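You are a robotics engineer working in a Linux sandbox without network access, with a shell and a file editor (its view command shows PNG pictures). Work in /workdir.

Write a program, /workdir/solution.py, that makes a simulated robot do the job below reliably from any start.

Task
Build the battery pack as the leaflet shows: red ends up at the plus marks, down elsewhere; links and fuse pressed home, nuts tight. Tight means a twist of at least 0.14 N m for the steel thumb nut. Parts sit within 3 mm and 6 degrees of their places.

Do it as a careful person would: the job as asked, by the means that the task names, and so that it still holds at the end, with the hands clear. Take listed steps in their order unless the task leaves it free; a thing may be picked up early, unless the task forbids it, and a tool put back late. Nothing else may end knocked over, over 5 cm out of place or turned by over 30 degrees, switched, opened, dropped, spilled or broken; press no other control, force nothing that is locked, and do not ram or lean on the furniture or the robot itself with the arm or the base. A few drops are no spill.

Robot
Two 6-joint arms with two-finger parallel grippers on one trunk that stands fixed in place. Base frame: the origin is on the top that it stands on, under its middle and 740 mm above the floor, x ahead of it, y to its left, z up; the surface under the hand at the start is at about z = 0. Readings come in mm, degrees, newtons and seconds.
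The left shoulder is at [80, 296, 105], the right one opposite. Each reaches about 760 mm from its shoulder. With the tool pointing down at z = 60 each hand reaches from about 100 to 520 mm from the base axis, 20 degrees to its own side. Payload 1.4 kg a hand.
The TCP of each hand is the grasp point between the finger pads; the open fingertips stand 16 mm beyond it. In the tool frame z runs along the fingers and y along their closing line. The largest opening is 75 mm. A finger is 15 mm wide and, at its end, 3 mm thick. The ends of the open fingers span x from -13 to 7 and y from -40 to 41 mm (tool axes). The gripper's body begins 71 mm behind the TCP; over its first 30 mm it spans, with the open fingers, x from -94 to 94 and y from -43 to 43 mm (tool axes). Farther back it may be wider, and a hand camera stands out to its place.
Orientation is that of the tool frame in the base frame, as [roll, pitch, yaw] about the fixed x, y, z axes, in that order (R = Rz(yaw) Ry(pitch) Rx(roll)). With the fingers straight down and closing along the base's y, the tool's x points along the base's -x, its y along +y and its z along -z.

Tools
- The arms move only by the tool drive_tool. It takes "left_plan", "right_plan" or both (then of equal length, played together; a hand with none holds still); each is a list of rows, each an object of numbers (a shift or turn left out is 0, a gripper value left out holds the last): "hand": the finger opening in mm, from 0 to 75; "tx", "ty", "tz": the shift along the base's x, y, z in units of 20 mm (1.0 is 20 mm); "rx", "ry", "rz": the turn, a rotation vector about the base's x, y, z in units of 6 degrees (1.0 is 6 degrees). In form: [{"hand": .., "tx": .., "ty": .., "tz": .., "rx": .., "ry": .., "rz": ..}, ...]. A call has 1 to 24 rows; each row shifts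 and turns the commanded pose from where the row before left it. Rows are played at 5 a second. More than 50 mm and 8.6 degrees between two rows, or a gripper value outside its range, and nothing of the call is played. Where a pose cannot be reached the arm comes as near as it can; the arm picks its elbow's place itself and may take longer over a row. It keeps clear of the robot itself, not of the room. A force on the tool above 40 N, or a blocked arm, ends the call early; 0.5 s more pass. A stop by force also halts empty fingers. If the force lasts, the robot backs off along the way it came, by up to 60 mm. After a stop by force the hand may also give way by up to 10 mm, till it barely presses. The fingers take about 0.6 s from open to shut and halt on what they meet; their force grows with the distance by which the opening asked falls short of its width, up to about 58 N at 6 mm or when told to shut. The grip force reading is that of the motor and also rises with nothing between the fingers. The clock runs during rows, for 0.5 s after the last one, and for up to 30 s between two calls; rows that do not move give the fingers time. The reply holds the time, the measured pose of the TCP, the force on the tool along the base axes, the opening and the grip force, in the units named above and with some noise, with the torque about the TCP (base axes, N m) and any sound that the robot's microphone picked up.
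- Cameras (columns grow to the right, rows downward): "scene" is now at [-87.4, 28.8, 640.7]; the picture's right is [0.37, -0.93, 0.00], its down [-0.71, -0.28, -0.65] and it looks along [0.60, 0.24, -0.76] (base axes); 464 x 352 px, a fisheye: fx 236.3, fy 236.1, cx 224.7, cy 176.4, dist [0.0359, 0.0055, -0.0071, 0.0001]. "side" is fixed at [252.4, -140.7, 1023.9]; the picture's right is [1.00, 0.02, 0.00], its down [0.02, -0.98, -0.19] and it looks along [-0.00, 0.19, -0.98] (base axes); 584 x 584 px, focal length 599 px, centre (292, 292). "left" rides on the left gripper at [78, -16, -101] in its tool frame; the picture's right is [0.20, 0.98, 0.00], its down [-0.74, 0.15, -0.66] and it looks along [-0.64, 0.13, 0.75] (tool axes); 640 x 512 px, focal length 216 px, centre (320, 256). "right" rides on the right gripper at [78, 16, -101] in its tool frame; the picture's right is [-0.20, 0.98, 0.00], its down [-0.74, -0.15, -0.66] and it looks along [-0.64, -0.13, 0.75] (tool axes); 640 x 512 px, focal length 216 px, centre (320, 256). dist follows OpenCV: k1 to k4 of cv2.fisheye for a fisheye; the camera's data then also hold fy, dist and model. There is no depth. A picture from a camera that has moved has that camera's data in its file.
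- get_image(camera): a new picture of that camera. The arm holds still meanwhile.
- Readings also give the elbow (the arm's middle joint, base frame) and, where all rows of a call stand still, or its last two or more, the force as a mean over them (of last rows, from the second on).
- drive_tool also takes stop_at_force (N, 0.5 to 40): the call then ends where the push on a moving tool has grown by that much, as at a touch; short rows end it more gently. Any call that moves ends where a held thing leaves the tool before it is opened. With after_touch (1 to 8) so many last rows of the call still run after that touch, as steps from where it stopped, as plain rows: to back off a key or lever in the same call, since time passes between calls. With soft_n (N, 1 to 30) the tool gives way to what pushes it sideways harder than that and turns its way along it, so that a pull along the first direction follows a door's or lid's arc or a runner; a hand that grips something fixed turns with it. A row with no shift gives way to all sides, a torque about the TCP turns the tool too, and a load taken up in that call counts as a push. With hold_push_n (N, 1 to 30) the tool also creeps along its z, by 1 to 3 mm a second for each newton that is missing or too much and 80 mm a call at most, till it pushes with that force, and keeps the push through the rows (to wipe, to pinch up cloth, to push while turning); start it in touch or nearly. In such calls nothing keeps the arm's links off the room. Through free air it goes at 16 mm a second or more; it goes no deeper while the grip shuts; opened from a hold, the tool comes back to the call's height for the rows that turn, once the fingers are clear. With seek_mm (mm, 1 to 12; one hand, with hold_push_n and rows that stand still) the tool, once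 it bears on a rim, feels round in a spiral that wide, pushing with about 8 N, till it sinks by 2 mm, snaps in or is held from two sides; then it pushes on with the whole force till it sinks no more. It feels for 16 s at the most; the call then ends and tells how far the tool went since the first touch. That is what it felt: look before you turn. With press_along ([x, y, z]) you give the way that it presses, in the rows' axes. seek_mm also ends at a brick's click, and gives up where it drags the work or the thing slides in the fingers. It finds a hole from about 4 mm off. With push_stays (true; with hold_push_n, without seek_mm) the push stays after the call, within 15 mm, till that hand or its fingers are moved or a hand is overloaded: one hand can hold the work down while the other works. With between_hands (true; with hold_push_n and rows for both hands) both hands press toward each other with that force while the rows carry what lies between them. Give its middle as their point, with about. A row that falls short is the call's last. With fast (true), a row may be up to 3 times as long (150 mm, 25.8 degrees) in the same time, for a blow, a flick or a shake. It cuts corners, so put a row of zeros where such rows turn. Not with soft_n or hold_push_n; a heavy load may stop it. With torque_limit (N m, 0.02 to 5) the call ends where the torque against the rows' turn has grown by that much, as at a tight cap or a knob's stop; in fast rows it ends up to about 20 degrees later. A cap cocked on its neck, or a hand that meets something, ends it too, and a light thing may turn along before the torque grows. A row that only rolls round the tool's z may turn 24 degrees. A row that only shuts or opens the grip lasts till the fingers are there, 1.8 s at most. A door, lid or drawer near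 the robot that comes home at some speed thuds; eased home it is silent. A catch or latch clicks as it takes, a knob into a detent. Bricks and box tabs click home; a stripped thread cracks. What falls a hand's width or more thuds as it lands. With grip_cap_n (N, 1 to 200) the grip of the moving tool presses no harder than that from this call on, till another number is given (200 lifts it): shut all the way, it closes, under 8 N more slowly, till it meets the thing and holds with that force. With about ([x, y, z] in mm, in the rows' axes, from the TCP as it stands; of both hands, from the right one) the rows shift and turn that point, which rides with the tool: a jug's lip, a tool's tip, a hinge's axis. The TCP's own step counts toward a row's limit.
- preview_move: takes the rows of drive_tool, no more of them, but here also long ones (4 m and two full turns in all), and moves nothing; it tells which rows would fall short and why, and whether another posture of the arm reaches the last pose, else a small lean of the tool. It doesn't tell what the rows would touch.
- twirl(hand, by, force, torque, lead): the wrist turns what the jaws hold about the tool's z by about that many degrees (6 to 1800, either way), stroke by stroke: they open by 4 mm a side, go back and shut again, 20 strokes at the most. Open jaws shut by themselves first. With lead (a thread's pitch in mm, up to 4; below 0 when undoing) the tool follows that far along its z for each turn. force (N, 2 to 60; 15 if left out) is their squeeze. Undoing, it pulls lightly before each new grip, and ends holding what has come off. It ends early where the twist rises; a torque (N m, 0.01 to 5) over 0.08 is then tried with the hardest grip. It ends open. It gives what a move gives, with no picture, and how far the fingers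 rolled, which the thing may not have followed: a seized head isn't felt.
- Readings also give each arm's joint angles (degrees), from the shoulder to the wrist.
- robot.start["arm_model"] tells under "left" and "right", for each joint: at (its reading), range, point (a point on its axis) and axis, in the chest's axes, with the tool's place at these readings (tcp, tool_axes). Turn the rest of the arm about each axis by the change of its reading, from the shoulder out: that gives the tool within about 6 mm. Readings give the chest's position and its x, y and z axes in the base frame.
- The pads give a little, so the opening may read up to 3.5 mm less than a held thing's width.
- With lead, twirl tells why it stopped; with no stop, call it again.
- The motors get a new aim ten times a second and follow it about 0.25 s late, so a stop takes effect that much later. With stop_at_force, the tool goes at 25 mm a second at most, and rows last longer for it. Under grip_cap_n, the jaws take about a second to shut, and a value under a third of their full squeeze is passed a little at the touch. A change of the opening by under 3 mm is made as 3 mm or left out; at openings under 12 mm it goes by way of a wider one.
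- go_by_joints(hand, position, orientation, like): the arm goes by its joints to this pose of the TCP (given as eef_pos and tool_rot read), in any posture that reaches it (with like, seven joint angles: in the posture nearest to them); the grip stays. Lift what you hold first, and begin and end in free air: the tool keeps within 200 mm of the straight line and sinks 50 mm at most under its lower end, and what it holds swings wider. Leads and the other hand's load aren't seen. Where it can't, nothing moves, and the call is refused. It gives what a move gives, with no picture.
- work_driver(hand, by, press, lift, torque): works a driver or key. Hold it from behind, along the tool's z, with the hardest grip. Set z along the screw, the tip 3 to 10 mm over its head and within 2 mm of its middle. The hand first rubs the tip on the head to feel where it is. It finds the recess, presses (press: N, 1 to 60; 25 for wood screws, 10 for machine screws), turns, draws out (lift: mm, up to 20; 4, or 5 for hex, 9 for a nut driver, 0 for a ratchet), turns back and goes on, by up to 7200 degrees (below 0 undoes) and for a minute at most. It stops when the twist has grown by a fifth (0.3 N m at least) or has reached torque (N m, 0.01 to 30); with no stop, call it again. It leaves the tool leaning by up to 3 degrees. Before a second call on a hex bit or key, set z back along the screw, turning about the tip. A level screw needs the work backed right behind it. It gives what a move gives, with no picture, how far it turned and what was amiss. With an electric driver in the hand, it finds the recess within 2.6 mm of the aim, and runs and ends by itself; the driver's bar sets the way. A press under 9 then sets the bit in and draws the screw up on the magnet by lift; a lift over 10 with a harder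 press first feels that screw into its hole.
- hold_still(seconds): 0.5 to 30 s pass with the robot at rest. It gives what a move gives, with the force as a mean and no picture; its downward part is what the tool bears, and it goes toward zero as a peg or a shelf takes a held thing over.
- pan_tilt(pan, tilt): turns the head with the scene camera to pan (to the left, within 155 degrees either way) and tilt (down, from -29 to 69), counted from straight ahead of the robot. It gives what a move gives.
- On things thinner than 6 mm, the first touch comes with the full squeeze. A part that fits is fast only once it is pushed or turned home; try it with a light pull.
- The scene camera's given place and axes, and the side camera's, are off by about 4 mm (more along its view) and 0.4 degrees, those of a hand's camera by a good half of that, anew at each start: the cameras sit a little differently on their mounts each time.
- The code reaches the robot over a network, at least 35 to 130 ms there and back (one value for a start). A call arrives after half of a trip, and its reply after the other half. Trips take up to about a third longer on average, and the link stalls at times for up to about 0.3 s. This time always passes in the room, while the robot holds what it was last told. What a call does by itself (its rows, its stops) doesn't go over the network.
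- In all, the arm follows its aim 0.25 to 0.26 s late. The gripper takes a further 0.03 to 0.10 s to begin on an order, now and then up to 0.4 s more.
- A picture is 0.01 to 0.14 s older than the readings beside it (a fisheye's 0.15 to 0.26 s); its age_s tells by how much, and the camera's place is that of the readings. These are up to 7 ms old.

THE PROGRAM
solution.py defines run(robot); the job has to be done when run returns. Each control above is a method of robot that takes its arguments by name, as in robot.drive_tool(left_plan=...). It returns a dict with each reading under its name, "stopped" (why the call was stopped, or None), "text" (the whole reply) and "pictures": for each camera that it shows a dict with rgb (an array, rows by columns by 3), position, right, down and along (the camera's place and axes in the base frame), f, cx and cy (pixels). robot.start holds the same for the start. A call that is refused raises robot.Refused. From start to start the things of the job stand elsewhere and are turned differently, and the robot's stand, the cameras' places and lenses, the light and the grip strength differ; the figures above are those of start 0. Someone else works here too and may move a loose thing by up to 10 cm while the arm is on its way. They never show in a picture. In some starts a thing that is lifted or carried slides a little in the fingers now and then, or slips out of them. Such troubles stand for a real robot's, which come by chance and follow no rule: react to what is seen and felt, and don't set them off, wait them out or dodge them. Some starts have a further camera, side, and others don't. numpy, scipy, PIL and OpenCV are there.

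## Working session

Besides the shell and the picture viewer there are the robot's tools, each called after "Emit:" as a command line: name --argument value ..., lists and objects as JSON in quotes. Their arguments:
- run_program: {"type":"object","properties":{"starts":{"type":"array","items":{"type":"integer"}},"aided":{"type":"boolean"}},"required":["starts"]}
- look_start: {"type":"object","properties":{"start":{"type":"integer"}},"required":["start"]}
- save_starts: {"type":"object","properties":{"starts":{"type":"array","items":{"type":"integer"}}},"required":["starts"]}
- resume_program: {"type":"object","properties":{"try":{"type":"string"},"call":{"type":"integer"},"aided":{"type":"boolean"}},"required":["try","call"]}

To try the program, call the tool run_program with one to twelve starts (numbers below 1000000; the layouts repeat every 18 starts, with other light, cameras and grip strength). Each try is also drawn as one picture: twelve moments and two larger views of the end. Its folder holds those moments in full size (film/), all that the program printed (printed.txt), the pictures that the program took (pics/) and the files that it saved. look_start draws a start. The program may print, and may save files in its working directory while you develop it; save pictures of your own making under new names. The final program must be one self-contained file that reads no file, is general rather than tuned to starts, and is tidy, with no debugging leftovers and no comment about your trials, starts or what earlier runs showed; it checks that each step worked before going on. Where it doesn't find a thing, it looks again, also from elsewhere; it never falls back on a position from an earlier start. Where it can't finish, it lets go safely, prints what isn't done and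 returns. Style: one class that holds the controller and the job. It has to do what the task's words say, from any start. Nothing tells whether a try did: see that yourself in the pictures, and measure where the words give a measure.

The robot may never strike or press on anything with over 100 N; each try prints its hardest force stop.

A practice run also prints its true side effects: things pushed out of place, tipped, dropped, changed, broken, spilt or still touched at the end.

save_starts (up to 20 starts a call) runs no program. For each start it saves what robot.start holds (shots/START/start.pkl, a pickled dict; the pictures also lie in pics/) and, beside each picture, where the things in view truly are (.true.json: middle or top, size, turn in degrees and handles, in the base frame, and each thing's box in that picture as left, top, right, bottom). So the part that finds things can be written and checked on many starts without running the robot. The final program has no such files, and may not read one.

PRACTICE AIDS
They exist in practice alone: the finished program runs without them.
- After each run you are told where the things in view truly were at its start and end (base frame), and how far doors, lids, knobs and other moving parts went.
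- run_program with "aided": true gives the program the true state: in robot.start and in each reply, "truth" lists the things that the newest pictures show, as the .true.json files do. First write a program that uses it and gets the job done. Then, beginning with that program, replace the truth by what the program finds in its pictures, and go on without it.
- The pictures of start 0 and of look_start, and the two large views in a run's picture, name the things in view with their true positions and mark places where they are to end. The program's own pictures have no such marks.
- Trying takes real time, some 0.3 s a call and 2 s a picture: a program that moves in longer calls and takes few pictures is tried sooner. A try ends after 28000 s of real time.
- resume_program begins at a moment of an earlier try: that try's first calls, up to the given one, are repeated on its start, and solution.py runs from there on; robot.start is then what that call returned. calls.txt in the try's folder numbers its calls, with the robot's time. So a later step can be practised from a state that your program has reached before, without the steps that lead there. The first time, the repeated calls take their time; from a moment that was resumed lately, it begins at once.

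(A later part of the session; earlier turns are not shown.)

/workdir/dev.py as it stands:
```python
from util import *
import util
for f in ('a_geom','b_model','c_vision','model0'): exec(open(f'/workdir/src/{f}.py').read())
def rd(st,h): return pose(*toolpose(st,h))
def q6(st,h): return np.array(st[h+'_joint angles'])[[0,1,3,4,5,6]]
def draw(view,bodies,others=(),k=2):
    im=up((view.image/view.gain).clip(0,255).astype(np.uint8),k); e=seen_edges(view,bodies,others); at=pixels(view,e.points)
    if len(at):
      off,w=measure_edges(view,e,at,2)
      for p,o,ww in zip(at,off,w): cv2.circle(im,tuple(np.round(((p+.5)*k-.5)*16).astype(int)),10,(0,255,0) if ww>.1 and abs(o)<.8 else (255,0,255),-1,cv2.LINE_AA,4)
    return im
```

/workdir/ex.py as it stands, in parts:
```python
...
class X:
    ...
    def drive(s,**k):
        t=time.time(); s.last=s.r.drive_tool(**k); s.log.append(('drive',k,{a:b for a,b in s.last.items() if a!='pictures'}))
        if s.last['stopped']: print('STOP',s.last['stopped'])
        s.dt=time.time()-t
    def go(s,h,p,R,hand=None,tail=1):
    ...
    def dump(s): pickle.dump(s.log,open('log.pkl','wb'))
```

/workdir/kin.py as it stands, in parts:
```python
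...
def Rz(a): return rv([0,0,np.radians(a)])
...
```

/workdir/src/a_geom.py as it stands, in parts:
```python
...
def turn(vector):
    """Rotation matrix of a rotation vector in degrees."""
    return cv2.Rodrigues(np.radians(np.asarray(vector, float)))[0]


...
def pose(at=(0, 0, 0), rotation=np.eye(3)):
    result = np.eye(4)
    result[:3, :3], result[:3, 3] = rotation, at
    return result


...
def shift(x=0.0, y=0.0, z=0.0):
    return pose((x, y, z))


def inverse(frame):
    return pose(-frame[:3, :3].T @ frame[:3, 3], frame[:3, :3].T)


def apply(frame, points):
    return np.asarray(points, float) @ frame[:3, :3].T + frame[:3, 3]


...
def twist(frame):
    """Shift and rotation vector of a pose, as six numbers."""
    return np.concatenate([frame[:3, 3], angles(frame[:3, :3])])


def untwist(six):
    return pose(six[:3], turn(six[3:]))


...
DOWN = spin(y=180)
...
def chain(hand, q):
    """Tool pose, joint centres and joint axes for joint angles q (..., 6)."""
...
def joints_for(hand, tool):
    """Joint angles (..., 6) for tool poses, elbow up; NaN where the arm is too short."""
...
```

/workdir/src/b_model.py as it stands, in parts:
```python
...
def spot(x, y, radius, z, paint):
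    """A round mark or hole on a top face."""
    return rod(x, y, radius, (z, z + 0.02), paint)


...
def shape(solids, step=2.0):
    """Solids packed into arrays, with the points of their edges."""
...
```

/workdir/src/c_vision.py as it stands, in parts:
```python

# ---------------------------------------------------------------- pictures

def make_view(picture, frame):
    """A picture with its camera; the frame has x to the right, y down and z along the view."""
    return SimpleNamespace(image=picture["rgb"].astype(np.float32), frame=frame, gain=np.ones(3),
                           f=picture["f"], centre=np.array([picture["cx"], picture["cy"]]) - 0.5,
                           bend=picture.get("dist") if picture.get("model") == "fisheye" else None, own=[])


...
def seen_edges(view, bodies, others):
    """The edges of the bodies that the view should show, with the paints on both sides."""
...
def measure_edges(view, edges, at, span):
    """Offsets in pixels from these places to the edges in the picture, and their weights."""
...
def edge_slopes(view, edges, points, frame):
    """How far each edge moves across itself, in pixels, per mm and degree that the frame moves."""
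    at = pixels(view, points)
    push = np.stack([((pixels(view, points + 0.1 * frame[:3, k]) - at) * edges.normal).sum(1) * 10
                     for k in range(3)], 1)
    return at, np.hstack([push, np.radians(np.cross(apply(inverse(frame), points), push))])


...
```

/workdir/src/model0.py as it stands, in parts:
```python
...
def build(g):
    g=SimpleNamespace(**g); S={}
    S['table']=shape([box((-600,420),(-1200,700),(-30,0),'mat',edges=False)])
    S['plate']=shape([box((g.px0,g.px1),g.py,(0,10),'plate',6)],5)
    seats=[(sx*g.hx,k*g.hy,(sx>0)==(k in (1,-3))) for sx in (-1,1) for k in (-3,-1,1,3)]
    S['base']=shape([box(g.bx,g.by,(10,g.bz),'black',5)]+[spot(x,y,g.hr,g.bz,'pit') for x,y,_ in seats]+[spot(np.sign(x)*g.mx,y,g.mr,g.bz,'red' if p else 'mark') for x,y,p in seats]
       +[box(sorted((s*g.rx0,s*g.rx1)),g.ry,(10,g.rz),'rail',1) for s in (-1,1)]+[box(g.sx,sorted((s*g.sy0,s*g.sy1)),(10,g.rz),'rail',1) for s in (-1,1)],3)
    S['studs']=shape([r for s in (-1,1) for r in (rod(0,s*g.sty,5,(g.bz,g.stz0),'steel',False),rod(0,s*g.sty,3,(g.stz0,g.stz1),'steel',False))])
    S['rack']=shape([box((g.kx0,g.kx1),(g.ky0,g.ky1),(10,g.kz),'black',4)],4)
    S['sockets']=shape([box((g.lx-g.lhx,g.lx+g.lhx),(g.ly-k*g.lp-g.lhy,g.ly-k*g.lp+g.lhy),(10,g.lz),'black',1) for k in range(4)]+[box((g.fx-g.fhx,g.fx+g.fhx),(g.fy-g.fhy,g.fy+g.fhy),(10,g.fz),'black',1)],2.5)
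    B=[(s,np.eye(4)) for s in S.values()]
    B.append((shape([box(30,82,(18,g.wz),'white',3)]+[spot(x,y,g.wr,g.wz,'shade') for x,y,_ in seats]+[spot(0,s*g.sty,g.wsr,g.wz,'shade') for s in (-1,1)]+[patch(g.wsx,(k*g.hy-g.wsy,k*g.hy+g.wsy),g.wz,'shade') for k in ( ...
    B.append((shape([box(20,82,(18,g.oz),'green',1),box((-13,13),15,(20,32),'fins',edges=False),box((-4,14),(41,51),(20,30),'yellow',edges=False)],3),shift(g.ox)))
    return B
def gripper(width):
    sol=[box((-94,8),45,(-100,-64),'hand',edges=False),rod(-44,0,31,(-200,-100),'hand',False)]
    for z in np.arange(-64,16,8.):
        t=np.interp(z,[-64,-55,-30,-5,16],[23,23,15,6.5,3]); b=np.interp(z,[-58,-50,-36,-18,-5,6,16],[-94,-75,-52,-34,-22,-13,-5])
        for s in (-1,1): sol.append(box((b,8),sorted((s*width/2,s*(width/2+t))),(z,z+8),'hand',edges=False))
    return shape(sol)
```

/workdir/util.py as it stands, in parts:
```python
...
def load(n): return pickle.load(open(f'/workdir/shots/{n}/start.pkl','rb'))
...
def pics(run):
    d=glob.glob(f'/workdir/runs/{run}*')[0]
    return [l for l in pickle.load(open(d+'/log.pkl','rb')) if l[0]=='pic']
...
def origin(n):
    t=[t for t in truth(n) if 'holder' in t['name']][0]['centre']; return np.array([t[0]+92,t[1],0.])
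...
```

View /workdir/v/a.png

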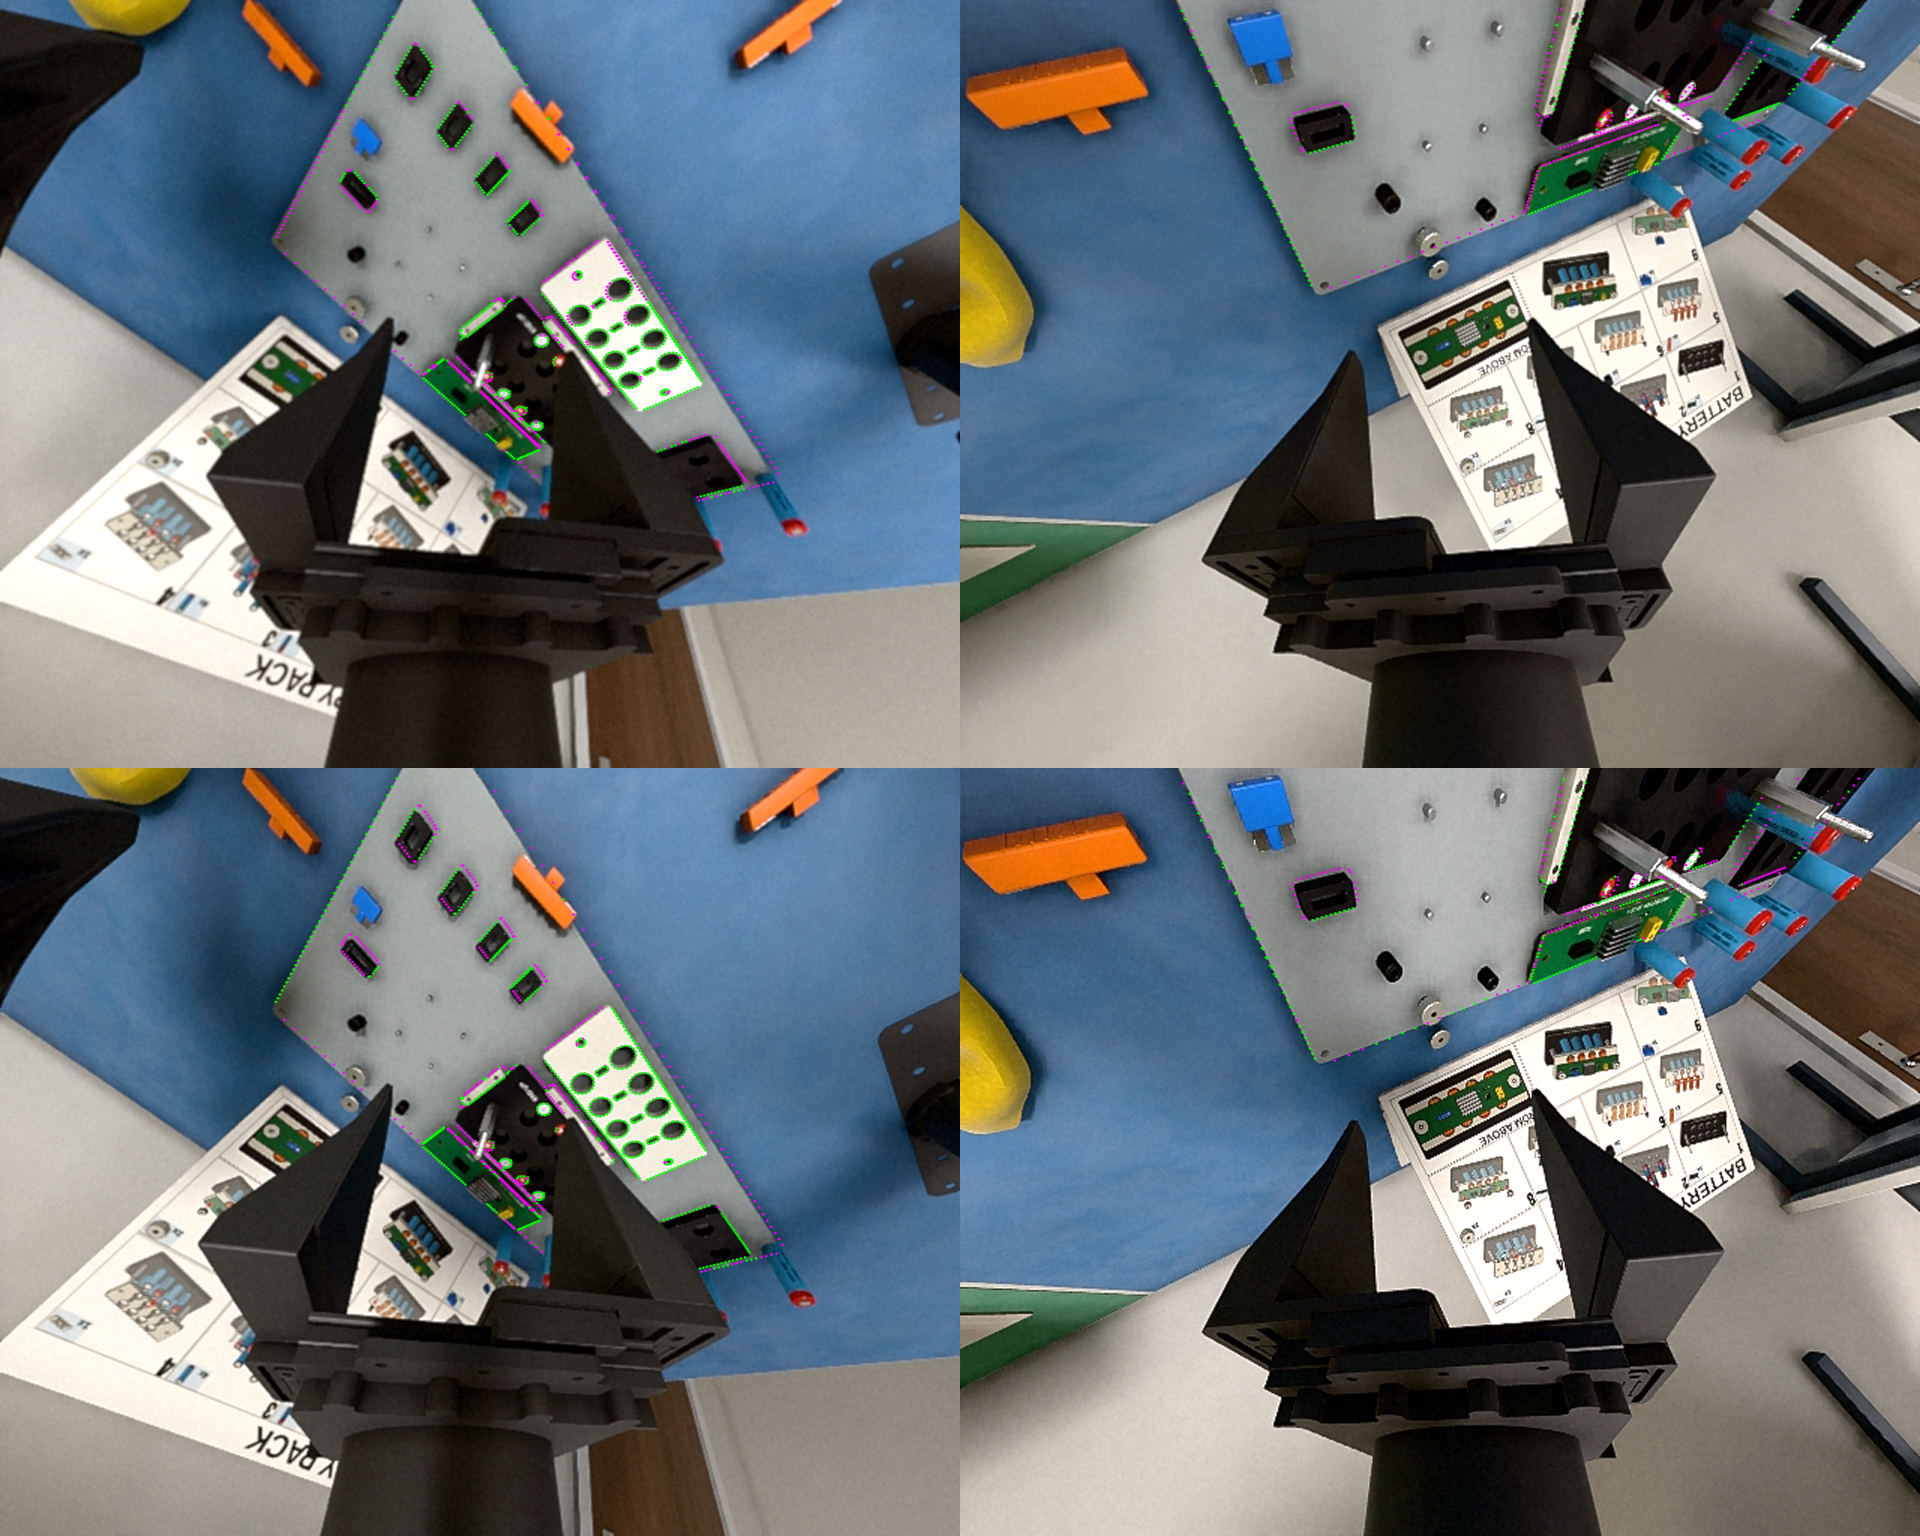

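```bash
cd /workdir; python3 - <<'E'
s=open('src/model0.py').read()
s=s.replace("ox=80,","ox=80,pz0=0,pz1=10,wz0=18,oz0=18,whx=30,why=82,ohx=20,ohy=82,whox=18,lz0=10,kz0=10,")
s=s.replace("g.py,(0,10)","g.py,(g.pz0,g.pz1)").replace("box(30,82,(18,g.wz)","box(g.whx,g.why,(g.wz0,g.wz)").replace("box(20,82,(18,g.oz)","box(g.ohx,g.ohy,(g.oz0,g.oz)").replace("[spot(x,y,g.wr,g.wz,'shade')","[spot(np.sign(x)*g.whox,y,g.wr,g.wz,'shade')")
s=s.replace("shift(g.wx)","shift(-92)").replace("shift(g.ox)","shift(80)")
open('src/model0.py','w').write(s)
E
cat > t2.py <<'E'
from dev import *
import sys
reg=pickle.load(open('reg.pkl','rb')); Ls={r:pics(r) for r in {o['run'] for o in reg}}
g=dict(G); 
if os.path.exists('G.pkl'): g.update(pickle.load(open('G.pkl','rb')))
names=[k for k in g if k not in ('wx','ox','wz','kr','khx','khy','stz0','stz1','osr','lz0','kz0','hr','hx')]
cams=sorted({(o['run'],o['h']) for o in reg}); NP=len(names); NC=len(cams); K=5
camp=np.zeros((NC,K))
for it,span in enumerate((5,4,3,2.5,2,2,2)):
    B=build(g); D=[]
    for k in names:
        g2=dict(g); g2[k]+=.01; B2=build(g2); D.append([((b2[0].low-b[0].low)*100,(b2[0].high-b[0].high)*100) for b,b2 in zip(B,B2)])
    off0=np.cumsum([0]+[len(b[0].low) for b in B]); DL=np.array([np.vstack([x[0] for x in d]) for d in D]); DH=np.array([np.vstack([x[1] for x in d]) for d in D])
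    LO=np.vstack([b[0].low+b[1][:3,3] for b in B]); HI=np.vstack([b[0].high+b[1][:3,3] for b in B])
    N=NP+NC*K; H=np.zeros((N,N)); rhs=np.zeros(N); keep=[]; res=[]
    for o in reg:
        l=Ls[o['run']][o['i']]; h=o['h']; c=cams.index((o['run'],h)); v=make_view(l[2]['pictures'][h],o['tool']@o['mount']); v.gain=o['gain']; v.own=[(gripper(o['st'][h+'_width']),o['tool'])]
        v.f+=camp[c,1]; v.centre=v.centre+camp[c,2:4]
        e=seen_edges(v,B,[]); at,S=edge_slopes(v,e,e.points,o['tool']); off,w=measure_edges(v,e,at,span)
        sid=off0[e.body]+e.solid; fr=(e.points-LO[sid])/(HI[sid]-LO[sid]); dP=DL[:,sid]+fr*(DH[:,sid]-DL[:,sid])
        Jg=np.einsum('pnk,nk->np',dP,S[:,:3]@o['tool'][:3,:3].T)
        Jc=np.zeros((len(at),NC*K)); lum=(PALETTE[e.before].sum(1)-PALETTE[e.after].sum(1))/(PALETTE[e.before].sum(1)+PALETTE[e.after].sum(1))
        x=(at-v.centre)/v.f; xn=(x*e.normal).sum(1)
        Jc[:,c*K]=lum; Jc[:,c*K+1]=xn; Jc[:,c*K+2:c*K+4]=e.normal; Jc[:,c*K+4]=xn*(x**2).sum(1)
        off=off-lum*camp[c,0]-Jc[:,c*K+4]*camp[c,4]
        w=w/(1+(off/(span*.3))**2)**2; J=np.hstack([Jg,Jc]); A=(S.T*w)@S+1e-4*np.eye(6); Bm=(S.T*w)@J; a=S.T@(w*off)
        H+=(J.T*w)@J-Bm.T@np.linalg.solve(A,Bm); rhs+=J.T@(w*off)-Bm.T@np.linalg.solve(A,a); keep.append((A,Bm,a)); res.append(off[w>.1])
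    pw=np.ones(N)*.05
    for k,val in (('why',82),('ohy',82),('hy',14),('sty',72)): i=names.index(k); ww=1e5 if k=='hy' else 1; pw[i]=ww; rhs[i]+=ww*(val-g[k])
    d=np.linalg.solve(H+np.diag(pw),rhs)
    for k,x in zip(names,d): g[k]+=x
    camp+=d[NP:].reshape(NC,K)
    for o,(A,Bm,a) in zip(reg,keep): o['tool']=o['tool']@inverse(untwist(np.linalg.solve(A,a-Bm@d)))
    r=np.concatenate(res); print(it,len(r),np.median(abs(r)).round(3))
print({k:round(float(g[k]),2) for k in names}); print(cams); print(camp.round(2))
pickle.dump(g,open('G.pkl','wb')); pickle.dump(reg,open('reg.pkl','wb'))
E
python3 t2.py
```

```text
0 110142 0.362
1 121051 0.158
2 122016 0.127
3 127052 0.117
4 115492 0.107
5 115715 0.106
6 115954 0.105
{'px0': -129.74, 'px1': 109.44, 'py': 269.73, 'bx': 42.21, 'by': 85.15, 'bz': 26.77, 'hy': 14.0, 'mx': 34.53, 'mr': 5.47, 'rx0': 43.24, 'rx1': 50.76, 'ry': 50.71, 'rz': 19.86, 'sx': 24.93, 'sy0': 86.16, 'sy1': 93.7, 'kx0': -102.26, 'kx1': 82.27, 'ky0': 162.85, 'ky1': 247.42, 'kz': 21.66, 'lx': -82.05, 'ly': -130.0, 'lp': 38.04, 'lhx': 11.08, 'lhy': 7.11, 'lz': 17.78, 'fx': 3.95, 'fy': -232.14, 'fhx': 6.04, 'fhy': 13.03, 'fz': 17.86, 'sty': 72.0, 'wr': 9.53, 'wsr': 2.89, 'wsx': 5.2, 'wsy': 3.15, 'pz0': 5.65, 'pz1': 9.75, 'wz0': 18.04, 'oz0': 19.52, 'whx': 29.92, 'why': 82.08, 'ohx': 19.76, 'ohy': 81.93, 'whox': 18.02, 'oz': 19.62}
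[('005_start11', 'left'), ('005_start11', 'right'), ('005_start29', 'left'), ('005_start29', 'right'), ('005_start5', 'left'), ('005_start5', 'right')]
[[ 0.85 -0.19 -0.03 -0.15 -0.  ]
 [ 0.4  -0.27 -0.04 -0.1  -0.1 ]
 [ 0.53 -0.23 -0.04 -0.09 -0.09]
 [ 0.23 -0.24 -0.06 -0.1  -0.1 ]
 [ 0.82 -0.09 -0.01  0.11 -0.07]
 [ 0.82 -0.    0.01  0.09 -0.04]]
```

```bash
cd /workdir; cat > t3.py <<'E'
from dev import *
np.set_printoptions(linewidth=200,suppress=True,precision=2)
reg=pickle.load(open('reg.pkl','rb'))
def grav(h,q):
    T,C,A=chain(h,q); pts=[(C[1]+C[2])/2,(C[2]+C[3])/2,C[3],C[4],apply(T,[-40,0,-90])]; m=[1.4,1.0,.45,.4,.9]; first=[1,2,2,4,5]
    return np.array([sum(mm*9.81*np.cross(p-C[j],[0,0,-1])@A[j]/1000 for p,mm,f in zip(pts,m,first) if j<=f) for j in range(6)])
def jac(h,q):
    T,C,A=chain(h,q); R=T[:3,:3]
    return np.array([np.r_[R.T@np.radians(np.cross(A[j],T[:3,3]-C[j])),R.T@A[j]] for j in range(6)]).T
for key in sorted({(o['run'],o['h']) for o in reg}):
    O=[o for o in reg if (o['run'],o['h'])==key]; h=key[1]
    rows=[]
    for o in O:
        W=shift(*-origin(o['n'])); q=q6(o['st'],h); T=rd(o['st'],h); q=joints_for(h,T); tr=inverse(W)@o['tool']
        qc=joints_for(h,pose(*o['cmd']))
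        rows.append((q,twist(inverse(T)@tr),jac(h,q),grav(h,q),qc-q,T,joints_for(h,tr)-q))
    wt=np.array([1,1,1,4,4,4.])
    def basej(T): R=T[:3,:3]; return np.array([np.r_[R.T@e,0,0,0] for e in np.eye(3)]+[np.r_[R.T@np.radians(np.cross(e,T[:3,3]-ARM_FOOT[h])),R.T@e] for e in np.eye(3)[:2]]).T
    mods={'off':lambda q,J,g,l,T:[J],'off+mount':lambda q,J,g,l,T:[J,np.eye(6)],'+grav':lambda q,J,g,l,T:[J,np.eye(6),(J*g)[:,1:]],
     '+grav+lag':lambda q,J,g,l,T:[J,np.eye(6),(J*g)[:,1:],J*l],'+grav+lag+sg':lambda q,J,g,l,T:[J,np.eye(6),(J*g)[:,1:],J*l,(J*np.tanh(g/.1))[:,3:]],
     '+grav+lag+sg+scale':lambda q,J,g,l,T:[J,np.eye(6),(J*g)[:,1:],J*l,(J*np.tanh(g/.1))[:,3:],J*(q-[30,30,80,50,90,0])/57],
     '+all+base':lambda q,J,g,l,T:[J,np.eye(6),(J*g)[:,1:],J*l,(J*np.tanh(g/.1))[:,3:],J*(q-[30,30,80,50,90,0])/57,basej(T)]}
    print(key)
    for name,f in mods.items():
        A=np.vstack([np.hstack(f(q,J,g,l,T))*wt[:,None] for q,e,J,g,l,T,_ in rows]); b=np.concatenate([r[1]*wt for r in rows])
        x=np.linalg.solve(A.T@A+.01*np.eye(A.shape[1]),A.T@b); r=(b-A@x).reshape(-1,6)/wt
        print('  ',name,r.std(0)); 
        if name in ('+grav+lag+sg',): print('       off',x[:6],'mount',x[6:12],'grav',x[12:17],'lag',x[17:23],x[23:])
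E
python3 t3.py
```

```text
('005_start11', 'left')
   off [0.96 0.84 1.09 0.16 0.13 0.11]
   off+mount [0.71 0.62 0.88 0.16 0.11 0.12]
   +grav [0.53 0.48 0.33 0.07 0.08 0.1 ]
   +grav+lag [0.53 0.46 0.33 0.07 0.08 0.1 ]
   +grav+lag+sg [0.52 0.46 0.33 0.06 0.08 0.1 ]
       off [-0.12 -1.21  2.76 -1.02 -1.03  0.28] mount [-0.18 -0.64 -1.49  0.13 -0.07  0.21] grav [ 0.06 -0.28  0.53 -0.02  0.05] lag [ 0.01 -0.04 -0.01 -0.02 -0.09 -0.07] [-0.13  0.18  0.44]
   +grav+lag+sg+scale [0.37 0.36 0.28 0.06 0.08 0.09]
   +all+base [0.36 0.33 0.23 0.06 0.05 0.08]
('005_start11', 'right')
   off [3.3  1.79 2.52 0.5  0.41 0.18]
   off+mount [2.14 1.55 2.05 0.51 0.45 0.2 ]
   +grav [2.03 1.37 1.5  0.49 0.39 0.19]
   +grav+lag [1.9  1.29 1.51 0.45 0.38 0.19]
   +grav+lag+sg [1.87 1.27 1.51 0.45 0.37 0.19]
       off [ 2.34 -1.53  5.73  1.17  2.36  0.25] mount [ 0.79 -1.45 -8.81  0.03 -0.29  1.36] grav [ 0.09 -0.56 -0.51 -1.45  0.06] lag [ 0.02  0.38  0.03 -0.02 -0.48  0.21] [-4.93  0.3   1.53]
   +grav+lag+sg+scale [1.88 1.27 1.44 0.45 0.37 0.2 ]
   +all+base [0.47 0.43 0.21 0.05 0.04 0.08]
('005_start29', 'left')
   off [0.95 1.14 0.71 0.2  0.19 0.14]
   off+mount [0.79 0.72 0.81 0.18 0.13 0.13]
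   +grav [0.56 0.59 0.36 0.07 0.08 0.12]
   +grav+lag [0.58 0.58 0.34 0.07 0.08 0.11]
   +grav+lag+sg [0.56 0.56 0.33 0.06 0.07 0.11]
       off [-0.09 -1.18  2.92 -0.97 -0.95  0.07] mount [-1.51 -0.29 -0.32  0.27  0.19  0.14] grav [ 0.06 -0.31  0.47  0.03  0.05] lag [ 0.04 -0.17 -0.1  -0.07 -0.07 -0.12] [-0.09  0.23  0.43]
   +grav+lag+sg+scale [0.43 0.46 0.28 0.06 0.07 0.11]
   +all+base [0.41 0.43 0.14 0.05 0.05 0.09]
('005_start29', 'right')
   off [3.3  1.8  2.35 0.47 0.36 0.19]
   off+mount [2.08 1.59 2.01 0.49 0.42 0.19]
   +grav [1.97 1.46 1.49 0.47 0.36 0.18]
   +grav+lag [1.85 1.41 1.54 0.44 0.36 0.19]
   +grav+lag+sg [1.81 1.39 1.55 0.44 0.35 0.19]
       off [ 2.33 -1.62  5.39  2.    2.2  -0.2 ] mount [ 1.37 -2.34 -7.01  0.43  0.01  1.57] grav [ 0.09 -0.51 -0.31 -1.46  0.05] lag [ 0.06  0.4   0.09  0.1  -0.29  0.26] [-5.87  0.37  1.3 ]
   +grav+lag+sg+scale [1.82 1.37 1.49 0.44 0.35 0.2 ]
   +all+base [0.49 0.51 0.27 0.05 0.04 0.08]
('005_start5', 'left')
   off [1.83 1.86 2.69 0.29 0.33 0.22]
   off+mount [1.35 1.23 1.86 0.26 0.26 0.21]
   +grav [1.09 0.97 1.12 0.24 0.22 0.2 ]
   +grav+lag [1.08 0.97 0.96 0.2  0.21 0.17]
   +grav+lag+sg [1.07 0.93 0.95 0.2  0.2  0.17]
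       off [-0.16 -1.81  5.15 -1.93 -1.14  2.25] mount [ 3.02 -3.36 -4.23  0.12  0.01  0.31] grav [ 0.13 -0.53  0.47 -1.03  0.08] lag [-0.11 -0.52 -0.02 -0.12 -0.07 -0.36] [-0.18  0.27  0.67]
   +grav+lag+sg+scale [0.6  0.56 0.92 0.2  0.22 0.18]
   +all+base [0.35 0.3  0.2  0.06 0.05 0.08]
('005_start5', 'right')
   off [1.22 0.85 1.37 0.24 0.24 0.17]
   off+mount [1.2  0.88 1.39 0.22 0.21 0.17]
   +grav [1.08 0.84 1.18 0.2  0.2  0.16]
   +grav+lag [1.03 0.78 1.19 0.19 0.19 0.16]
   +grav+lag+sg [1.   0.75 1.2  0.2  0.18 0.16]
       off [ 0.04 -0.27  4.25  1.39  0.09  0.83] mount [-0.32  0.29 -1.69 -0.09  0.14  0.61] grav [ 0.04 -0.44 -0.06 -1.29  0.04] lag [ 0.1   0.09 -0.12 -0.26  0.01 -0.01] [-2.29  0.22  1.06]
   +grav+lag+sg+scale [0.96 0.8  1.16 0.19 0.17 0.15]
   +all+base [0.39 0.42 0.23 0.05 0.06 0.07]
```

```bash
cd /workdir; cat > t4.py <<'E'
from dev import *
from scipy.optimize import least_squares
np.set_printoptions(linewidth=220,suppress=True,precision=2)
reg=pickle.load(open('reg.pkl','rb'))
def grav(h,q):
    T,C,A=chain(h,q); pts=[(C[1]+C[2])/2,(C[2]+C[3])/2,C[3],C[4],apply(T,[-40,0,-90])]; m=[1.4,1.0,.45,.4,.9]; first=[1,2,2,4,5]
    return np.array([sum(mm*9.81*np.cross(p-C[j],[0,0,-1])@A[j]/1000 for p,mm,f in zip(pts,m,first) if j<=f) for j in range(6)])
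MID=np.array([30,30,80,50,90,0])
for key in sorted({(o['run'],o['h']) for o in reg}):
    O=[o for o in reg if (o['run'],o['h'])==key]; h=key[1]; print(key)
    D=[]
    for o in O:
        W=shift(*-origin(o['n'])); T=rd(o['st'],h); q=joints_for(h,T); D.append((q,grav(h,q),inverse(W)@o['tool'],joints_for(h,pose(*o['cmd']))-q))
    sig=dict(off=[4]*6,mount=[2,2,2,.3,.3,.3],tilt=[2,2],bs=[3,3,3],grav=[.5]*6,scale=[1]*6,lag=[.3]*6,sg=[.3]*6,sin2=[.5]*6,cos2=[.5]*6)
    for use in (['off','mount','tilt','grav'],['off','mount','tilt','grav','bs'],['off','mount','tilt','grav','bs','scale'],['off','mount','tilt','grav','bs','scale','lag'],['off','mount','tilt','grav','bs','scale','sg'],['off','mount','tilt','grav','bs','scale','sin2','cos2']):
        s=np.concatenate([sig[u] for u in use]); ix=np.cumsum([0]+[len(sig[u]) for u in use])
        def res(x):
            p={k:np.zeros(len(v)) for k,v in sig.items()}; p.update({u:x[a:b] for u,a,b in zip(use,ix,ix[1:])}); out=[]
            Bs=pose(ARM_FOOT[h]+p['bs'],turn([*p['tilt'],0]))@shift(*-ARM_FOOT[h])
            for q,g,tr,l in D:
                T=Bs@chain(h,q+p['off']+p['grav']*g+p['scale']*(q-MID)/57+p['lag']*l+p['sg']*np.tanh(g/.1)+p['sin2']*np.sin(np.radians(2*q))+p['cos2']*np.cos(np.radians(2*q)))[0]@untwist(p['mount'])
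                out.append(twist(inverse(T)@tr)/[.3,.3,.3,.07,.07,.07])
            return np.r_[np.concatenate(out),x/s]
        r=least_squares(res,np.zeros(len(s)),max_nfev=6); rr=r.fun[:-len(s)].reshape(-1,6)*[.3,.3,.3,.07,.07,.07]
        print('  ',use[4:],rr.std(0),'logev %.0f'%(-r.cost-.5*np.linalg.slogdet(r.jac.T@r.jac*np.outer(s,s))[1]))
        if len(use)==6: print('      ',{u:r.x[a:b].round(2).tolist() for u,a,b in zip(use,ix,ix[1:])})
E
python3 t4.py
```

```text
('005_start11', 'left')
   [] [0.51 0.46 0.3  0.07 0.08 0.1 ] logev -206
   ['bs'] [0.4  0.33 0.22 0.08 0.05 0.1 ] logev -168
   ['bs', 'scale'] [0.4  0.32 0.22 0.08 0.05 0.1 ] logev -178
       {'off': [-0.22, -1.04, 1.16, -0.9, -1.16, 0.04], 'mount': [-0.3, -0.81, -0.38, 0.11, -0.05, 0.01], 'tilt': [0.05, -0.13], 'grav': [-0.0, 0.08, -0.11, 0.4, 0.62, 0.27], 'bs': [-1.76, 1.01, -0.15], 'scale': [0.07, -0.29, 0.05, 0.06, -0.14, -0.03]}
   ['bs', 'scale', 'lag'] [0.4  0.33 0.22 0.07 0.05 0.09] logev -188
   ['bs', 'scale', 'sg'] [0.37 0.34 0.22 0.06 0.05 0.09] logev -172
   ['bs', 'scale', 'sin2', 'cos2'] [0.4  0.33 0.2  0.07 0.05 0.08] logev -186
('005_start11', 'right')
   [] [1.5  1.19 0.55 0.26 0.17 0.13] logev -925
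   ['bs'] [0.48 0.5  0.27 0.06 0.06 0.12] logev -220
   ['bs', 'scale'] [0.48 0.5  0.26 0.06 0.06 0.08] logev -205
       {'off': [0.04, 0.02, 0.93, -3.06, 0.94, -0.13], 'mount': [1.12, -2.07, -0.83, -0.1, -0.15, 0.03], 'tilt': [-0.04, -1.12], 'grav': [0.0, 0.09, -0.14, 0.16, -0.0, 0.0], 'bs': [-13.65, 1.68, 2.08], 'scale': [0.08, -0.58, -0.04, -0.24, -0.6, -0.11]}
   ['bs', 'scale', 'lag'] [0.47 0.43 0.26 0.05 0.05 0.07] logev -206
   ['bs', 'scale', 'sg'] [0.48 0.48 0.26 0.05 0.05 0.08] logev -202
   ['bs', 'scale', 'sin2', 'cos2'] [0.47 0.46 0.24 0.05 0.06 0.07] logev -211
('005_start29', 'left')
   [] [0.56 0.58 0.29 0.07 0.07 0.12] logev -236
   ['bs'] [0.45 0.43 0.16 0.06 0.05 0.11] logev -184
   ['bs', 'scale'] [0.45 0.4  0.15 0.06 0.05 0.11] logev -191
       {'off': [-0.25, -0.32, 0.56, -0.51, -1.18, -0.13], 'mount': [-1.75, -0.4, 0.73, 0.27, 0.19, 0.01], 'tilt': [0.2, -0.07], 'grav': [0.0, 0.0, -0.06, 0.29, 0.42, 0.23], 'bs': [-1.74, 1.04, -1.19], 'scale': [0.14, 0.23, 0.03, -0.02, -0.32, -0.03]}
   ['bs', 'scale', 'lag'] [0.45 0.42 0.15 0.06 0.05 0.1 ] logev -198
   ['bs', 'scale', 'sg'] [0.41 0.41 0.14 0.05 0.04 0.11] logev -184
   ['bs', 'scale', 'sin2', 'cos2'] [0.44 0.41 0.14 0.05 0.05 0.09] logev -195
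('005_start29', 'right')
   [] [1.48 1.24 0.63 0.25 0.16 0.13] logev -927
   ['bs'] [0.53 0.52 0.26 0.06 0.05 0.12] logev -226
   ['bs', 'scale'] [0.52 0.52 0.25 0.06 0.05 0.08] logev -218
       {'off': [0.11, 0.82, -0.3, -2.83, 0.9, -0.35], 'mount': [1.58, -3.04, 0.27, 0.25, 0.13, 0.05], 'tilt': [-0.02, -1.02], 'grav': [-0.0, -0.0, 0.05, 0.05, 0.11, -0.06], 'bs': [-13.26, 2.03, 0.89], 'scale': [0.05, 0.22, -0.07, -0.23, -0.45, -0.1]}
   ['bs', 'scale', 'lag'] [0.52 0.52 0.24 0.06 0.05 0.08] logev -226
   ['bs', 'scale', 'sg'] [0.49 0.51 0.25 0.05 0.05 0.08] logev -208
   ['bs', 'scale', 'sin2', 'cos2'] [0.49 0.51 0.24 0.06 0.06 0.08] logev -225
('005_start5', 'left')
   [] [0.9  0.84 0.56 0.12 0.11 0.12] logev -436
   ['bs'] [0.37 0.31 0.2  0.07 0.05 0.11] logev -168
   ['bs', 'scale'] [0.38 0.3  0.21 0.07 0.05 0.1 ] logev -174
       {'off': [-0.56, 0.4, 0.44, -1.23, -2.06, 1.91], 'mount': [2.62, -3.32, -0.24, 0.1, 0.03, 0.05], 'tilt': [0.28, -1.27], 'grav': [-0.0, 0.05, -0.01, 0.19, 0.03, 0.24], 'bs': [-3.85, 3.15, -0.46], 'scale': [0.1, -0.1, 0.03, -0.03, -0.5, -0.05]}
   ['bs', 'scale', 'lag'] [0.37 0.33 0.2  0.07 0.05 0.08] logev -179
   ['bs', 'scale', 'sg'] [0.35 0.29 0.21 0.06 0.05 0.1 ] logev -171
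   ['bs', 'scale', 'sin2', 'cos2'] [0.36 0.29 0.17 0.06 0.05 0.07] logev -174
('005_start5', 'right')
   [] [0.61 0.49 0.26 0.07 0.07 0.12] logev -229
   ['bs'] [0.42 0.47 0.24 0.06 0.06 0.12] logev -198
   ['bs', 'scale'] [0.4  0.46 0.25 0.06 0.06 0.07] logev -177
       {'off': [-0.34, 0.82, 0.88, -0.13, -1.26, 1.6], 'mount': [-0.13, -0.83, 1.49, -0.02, 0.16, 0.02], 'tilt': [-0.03, -1.79], 'grav': [0.0, 0.05, -0.07, 0.22, -0.01, -0.09], 'bs': [0.81, -2.08, -1.79], 'scale': [0.04, -0.19, 0.08, -0.11, -0.65, -0.12]}
   ['bs', 'scale', 'lag'] [0.4  0.46 0.24 0.06 0.06 0.07] logev -187
   ['bs', 'scale', 'sg'] [0.39 0.44 0.25 0.05 0.06 0.06] logev -171
   ['bs', 'scale', 'sin2', 'cos2'] [0.38 0.44 0.23 0.05 0.06 0.06] logev -184
```

```bash
cd /workdir
cat > solution.py <<'E'
import sys; sys.path.insert(0,'/workdir')
from ex import *
import io,contextlib
def run(robot):
  with open('out.txt','w') as f, contextlib.redirect_stdout(f):
    x=X(robot); h='right'
    P=np.array([330,-150,100.]); R=Rz(30)@DOWN
    x.go(h,P,R)
    for i in range(3): x.go(h,P,R,tail=0)
    for ax in range(3):
        print('axis',ax)
        for s in (1,2,3,4,5,4,3,2,1,0,-1,-2):
            p=P.copy(); p[ax]+=s; x.go(h,p,R,tail=0)
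    print('touch')
    x.go(h,[200,-200,60],DOWN,hand=0,tail=3)
    def show(t): print(t,x.last['time'],x.last['right_eef_pos'],x.last['right_tool_rot'],x.last['right_ft_force'],x.last.get('right_mean force'),x.last['stopped'],'%.1fs'%x.dt)
    x.drive(right_plan=[{'tz':-.25}]*12,stop_at_force=6); show('sf6'); print(x.last['text'])
    x.drive(right_plan=[{}]*3); show('still')
    x.drive(right_plan=[{'tz':-.25}]*12,stop_at_force=10); show('sf10')
    x.drive(right_plan=[{}]*3); show('still')
    for i in range(8): x.drive(right_plan=[{'tz':-.1},{},{}]); show('down2')
    x.drive(right_plan=[{'tz':.5}]*3+[{}]); show('up30')
    x.drive(right_plan=[{}]*10,hold_push_n=10); show('hp10'); print(x.last['text'])
    x.drive(right_plan=[{}]*3); show('still')
    x.drive(right_plan=[{}]*10,hold_push_n=25); show('hp25')
    x.drive(right_plan=[{}]*3); show('still')
    x.drive(right_plan=[{'tz':.2}]*2+[{}]); show('up8')
    x.drive(right_plan=[{}]*4,hold_push_n=10,seek_mm=3); show('seek'); print(x.last['text'])
    x.drive(right_plan=[{'tz':.5}]*3+[{}]); show('up30')
    x.dump()
E
```

```text
(no output)
```

Emit:
run_program --starts '[5]'

```text
start 5: the program ran to its end; ended at 79 s after 61 calls; force stops 1, the hardest at 44 N; side effects: none; picture: runs/006_start5/film.png
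truly, at the start (base frame, mm): light blue lithium cell middle [238.0, 202.0, 43.0], turned 165.0 degrees; light blue lithium cell middle [185.0, 241.0, 43.0], turned -123.0 degrees; light blue lithium cell middle [151.0, 290.0, 33.0], turned 13.0 degrees; light blue lithium cell middle [374.0, 376.0, 33.0], turned -177.0 degrees; light blue lithium cell middle [283.0, 201.0, 43.0], turned -141.0 degrees; light blue lithium cell middle [429.0, 291.0, 33.0], turned -80.0 degrees; light blue lithium cell middle [359.0, 203.0, 43.0], turned -174.0 degrees; light blue lithium cell middle [416.0, 211.0, 33.0], turned 120.0 degrees; white cell holder middle [203.0, 90.0, 22.0], turned -90.0 degrees; black spacer middle [380.0, -38.0, 17.0], turned 179.0 degrees; black spacer middle [380.0, -121.0, 17.0], turned 62.0 degrees; protection board middle [375.0, 90.0, 25.0], turned -90.0 degrees; orange link middle [352.0, -252.0, 7.0], turned -10.0 degrees; orange link middle [68.0, -86.0, 7.0], turned -114.0 degrees; orange link middle [185.0, -73.0, 17.0], turned -69.0 degrees; orange link middle [246.0, -200.0, 9.0], turned -105.0 degrees
truly, at the end (base frame, mm): light blue lithium cell middle [238.0, 202.0, 43.0], turned 165.0 degrees; light blue lithium cell middle [185.0, 241.0, 43.0], turned -123.0 degrees; light blue lithium cell middle [151.0, 290.0, 33.0], turned 13.0 degrees; light blue lithium cell middle [374.0, 376.0, 33.0], turned -177.0 degrees; light blue lithium cell middle [283.0, 201.0, 43.0], turned -141.0 degrees; light blue lithium cell middle [429.0, 291.0, 33.0], turned -80.0 degrees; light blue lithium cell middle [359.0, 203.0, 43.0], turned -174.0 degrees; light blue lithium cell middle [416.0, 211.0, 33.0], turned 120.0 degrees; white cell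 holder middle [203.0, 90.0, 22.0], turned -90.0 degrees; black spacer middle [380.0, -38.0, 17.0], turned 179.0 degrees; black spacer middle [380.0, -121.0, 17.0], turned 62.0 degrees; protection board middle [375.0, 90.0, 25.0], turned -90.0 degrees; orange link middle [352.0, -252.0, 7.0], turned -10.0 degrees; orange link middle [68.0, -86.0, 7.0], turned -114.0 degrees; orange link middle [185.0, -73.0, 17.0], turned -69.0 degrees; orange link middle [246.0, -200.0, 9.0], turned -105.0 degrees
```

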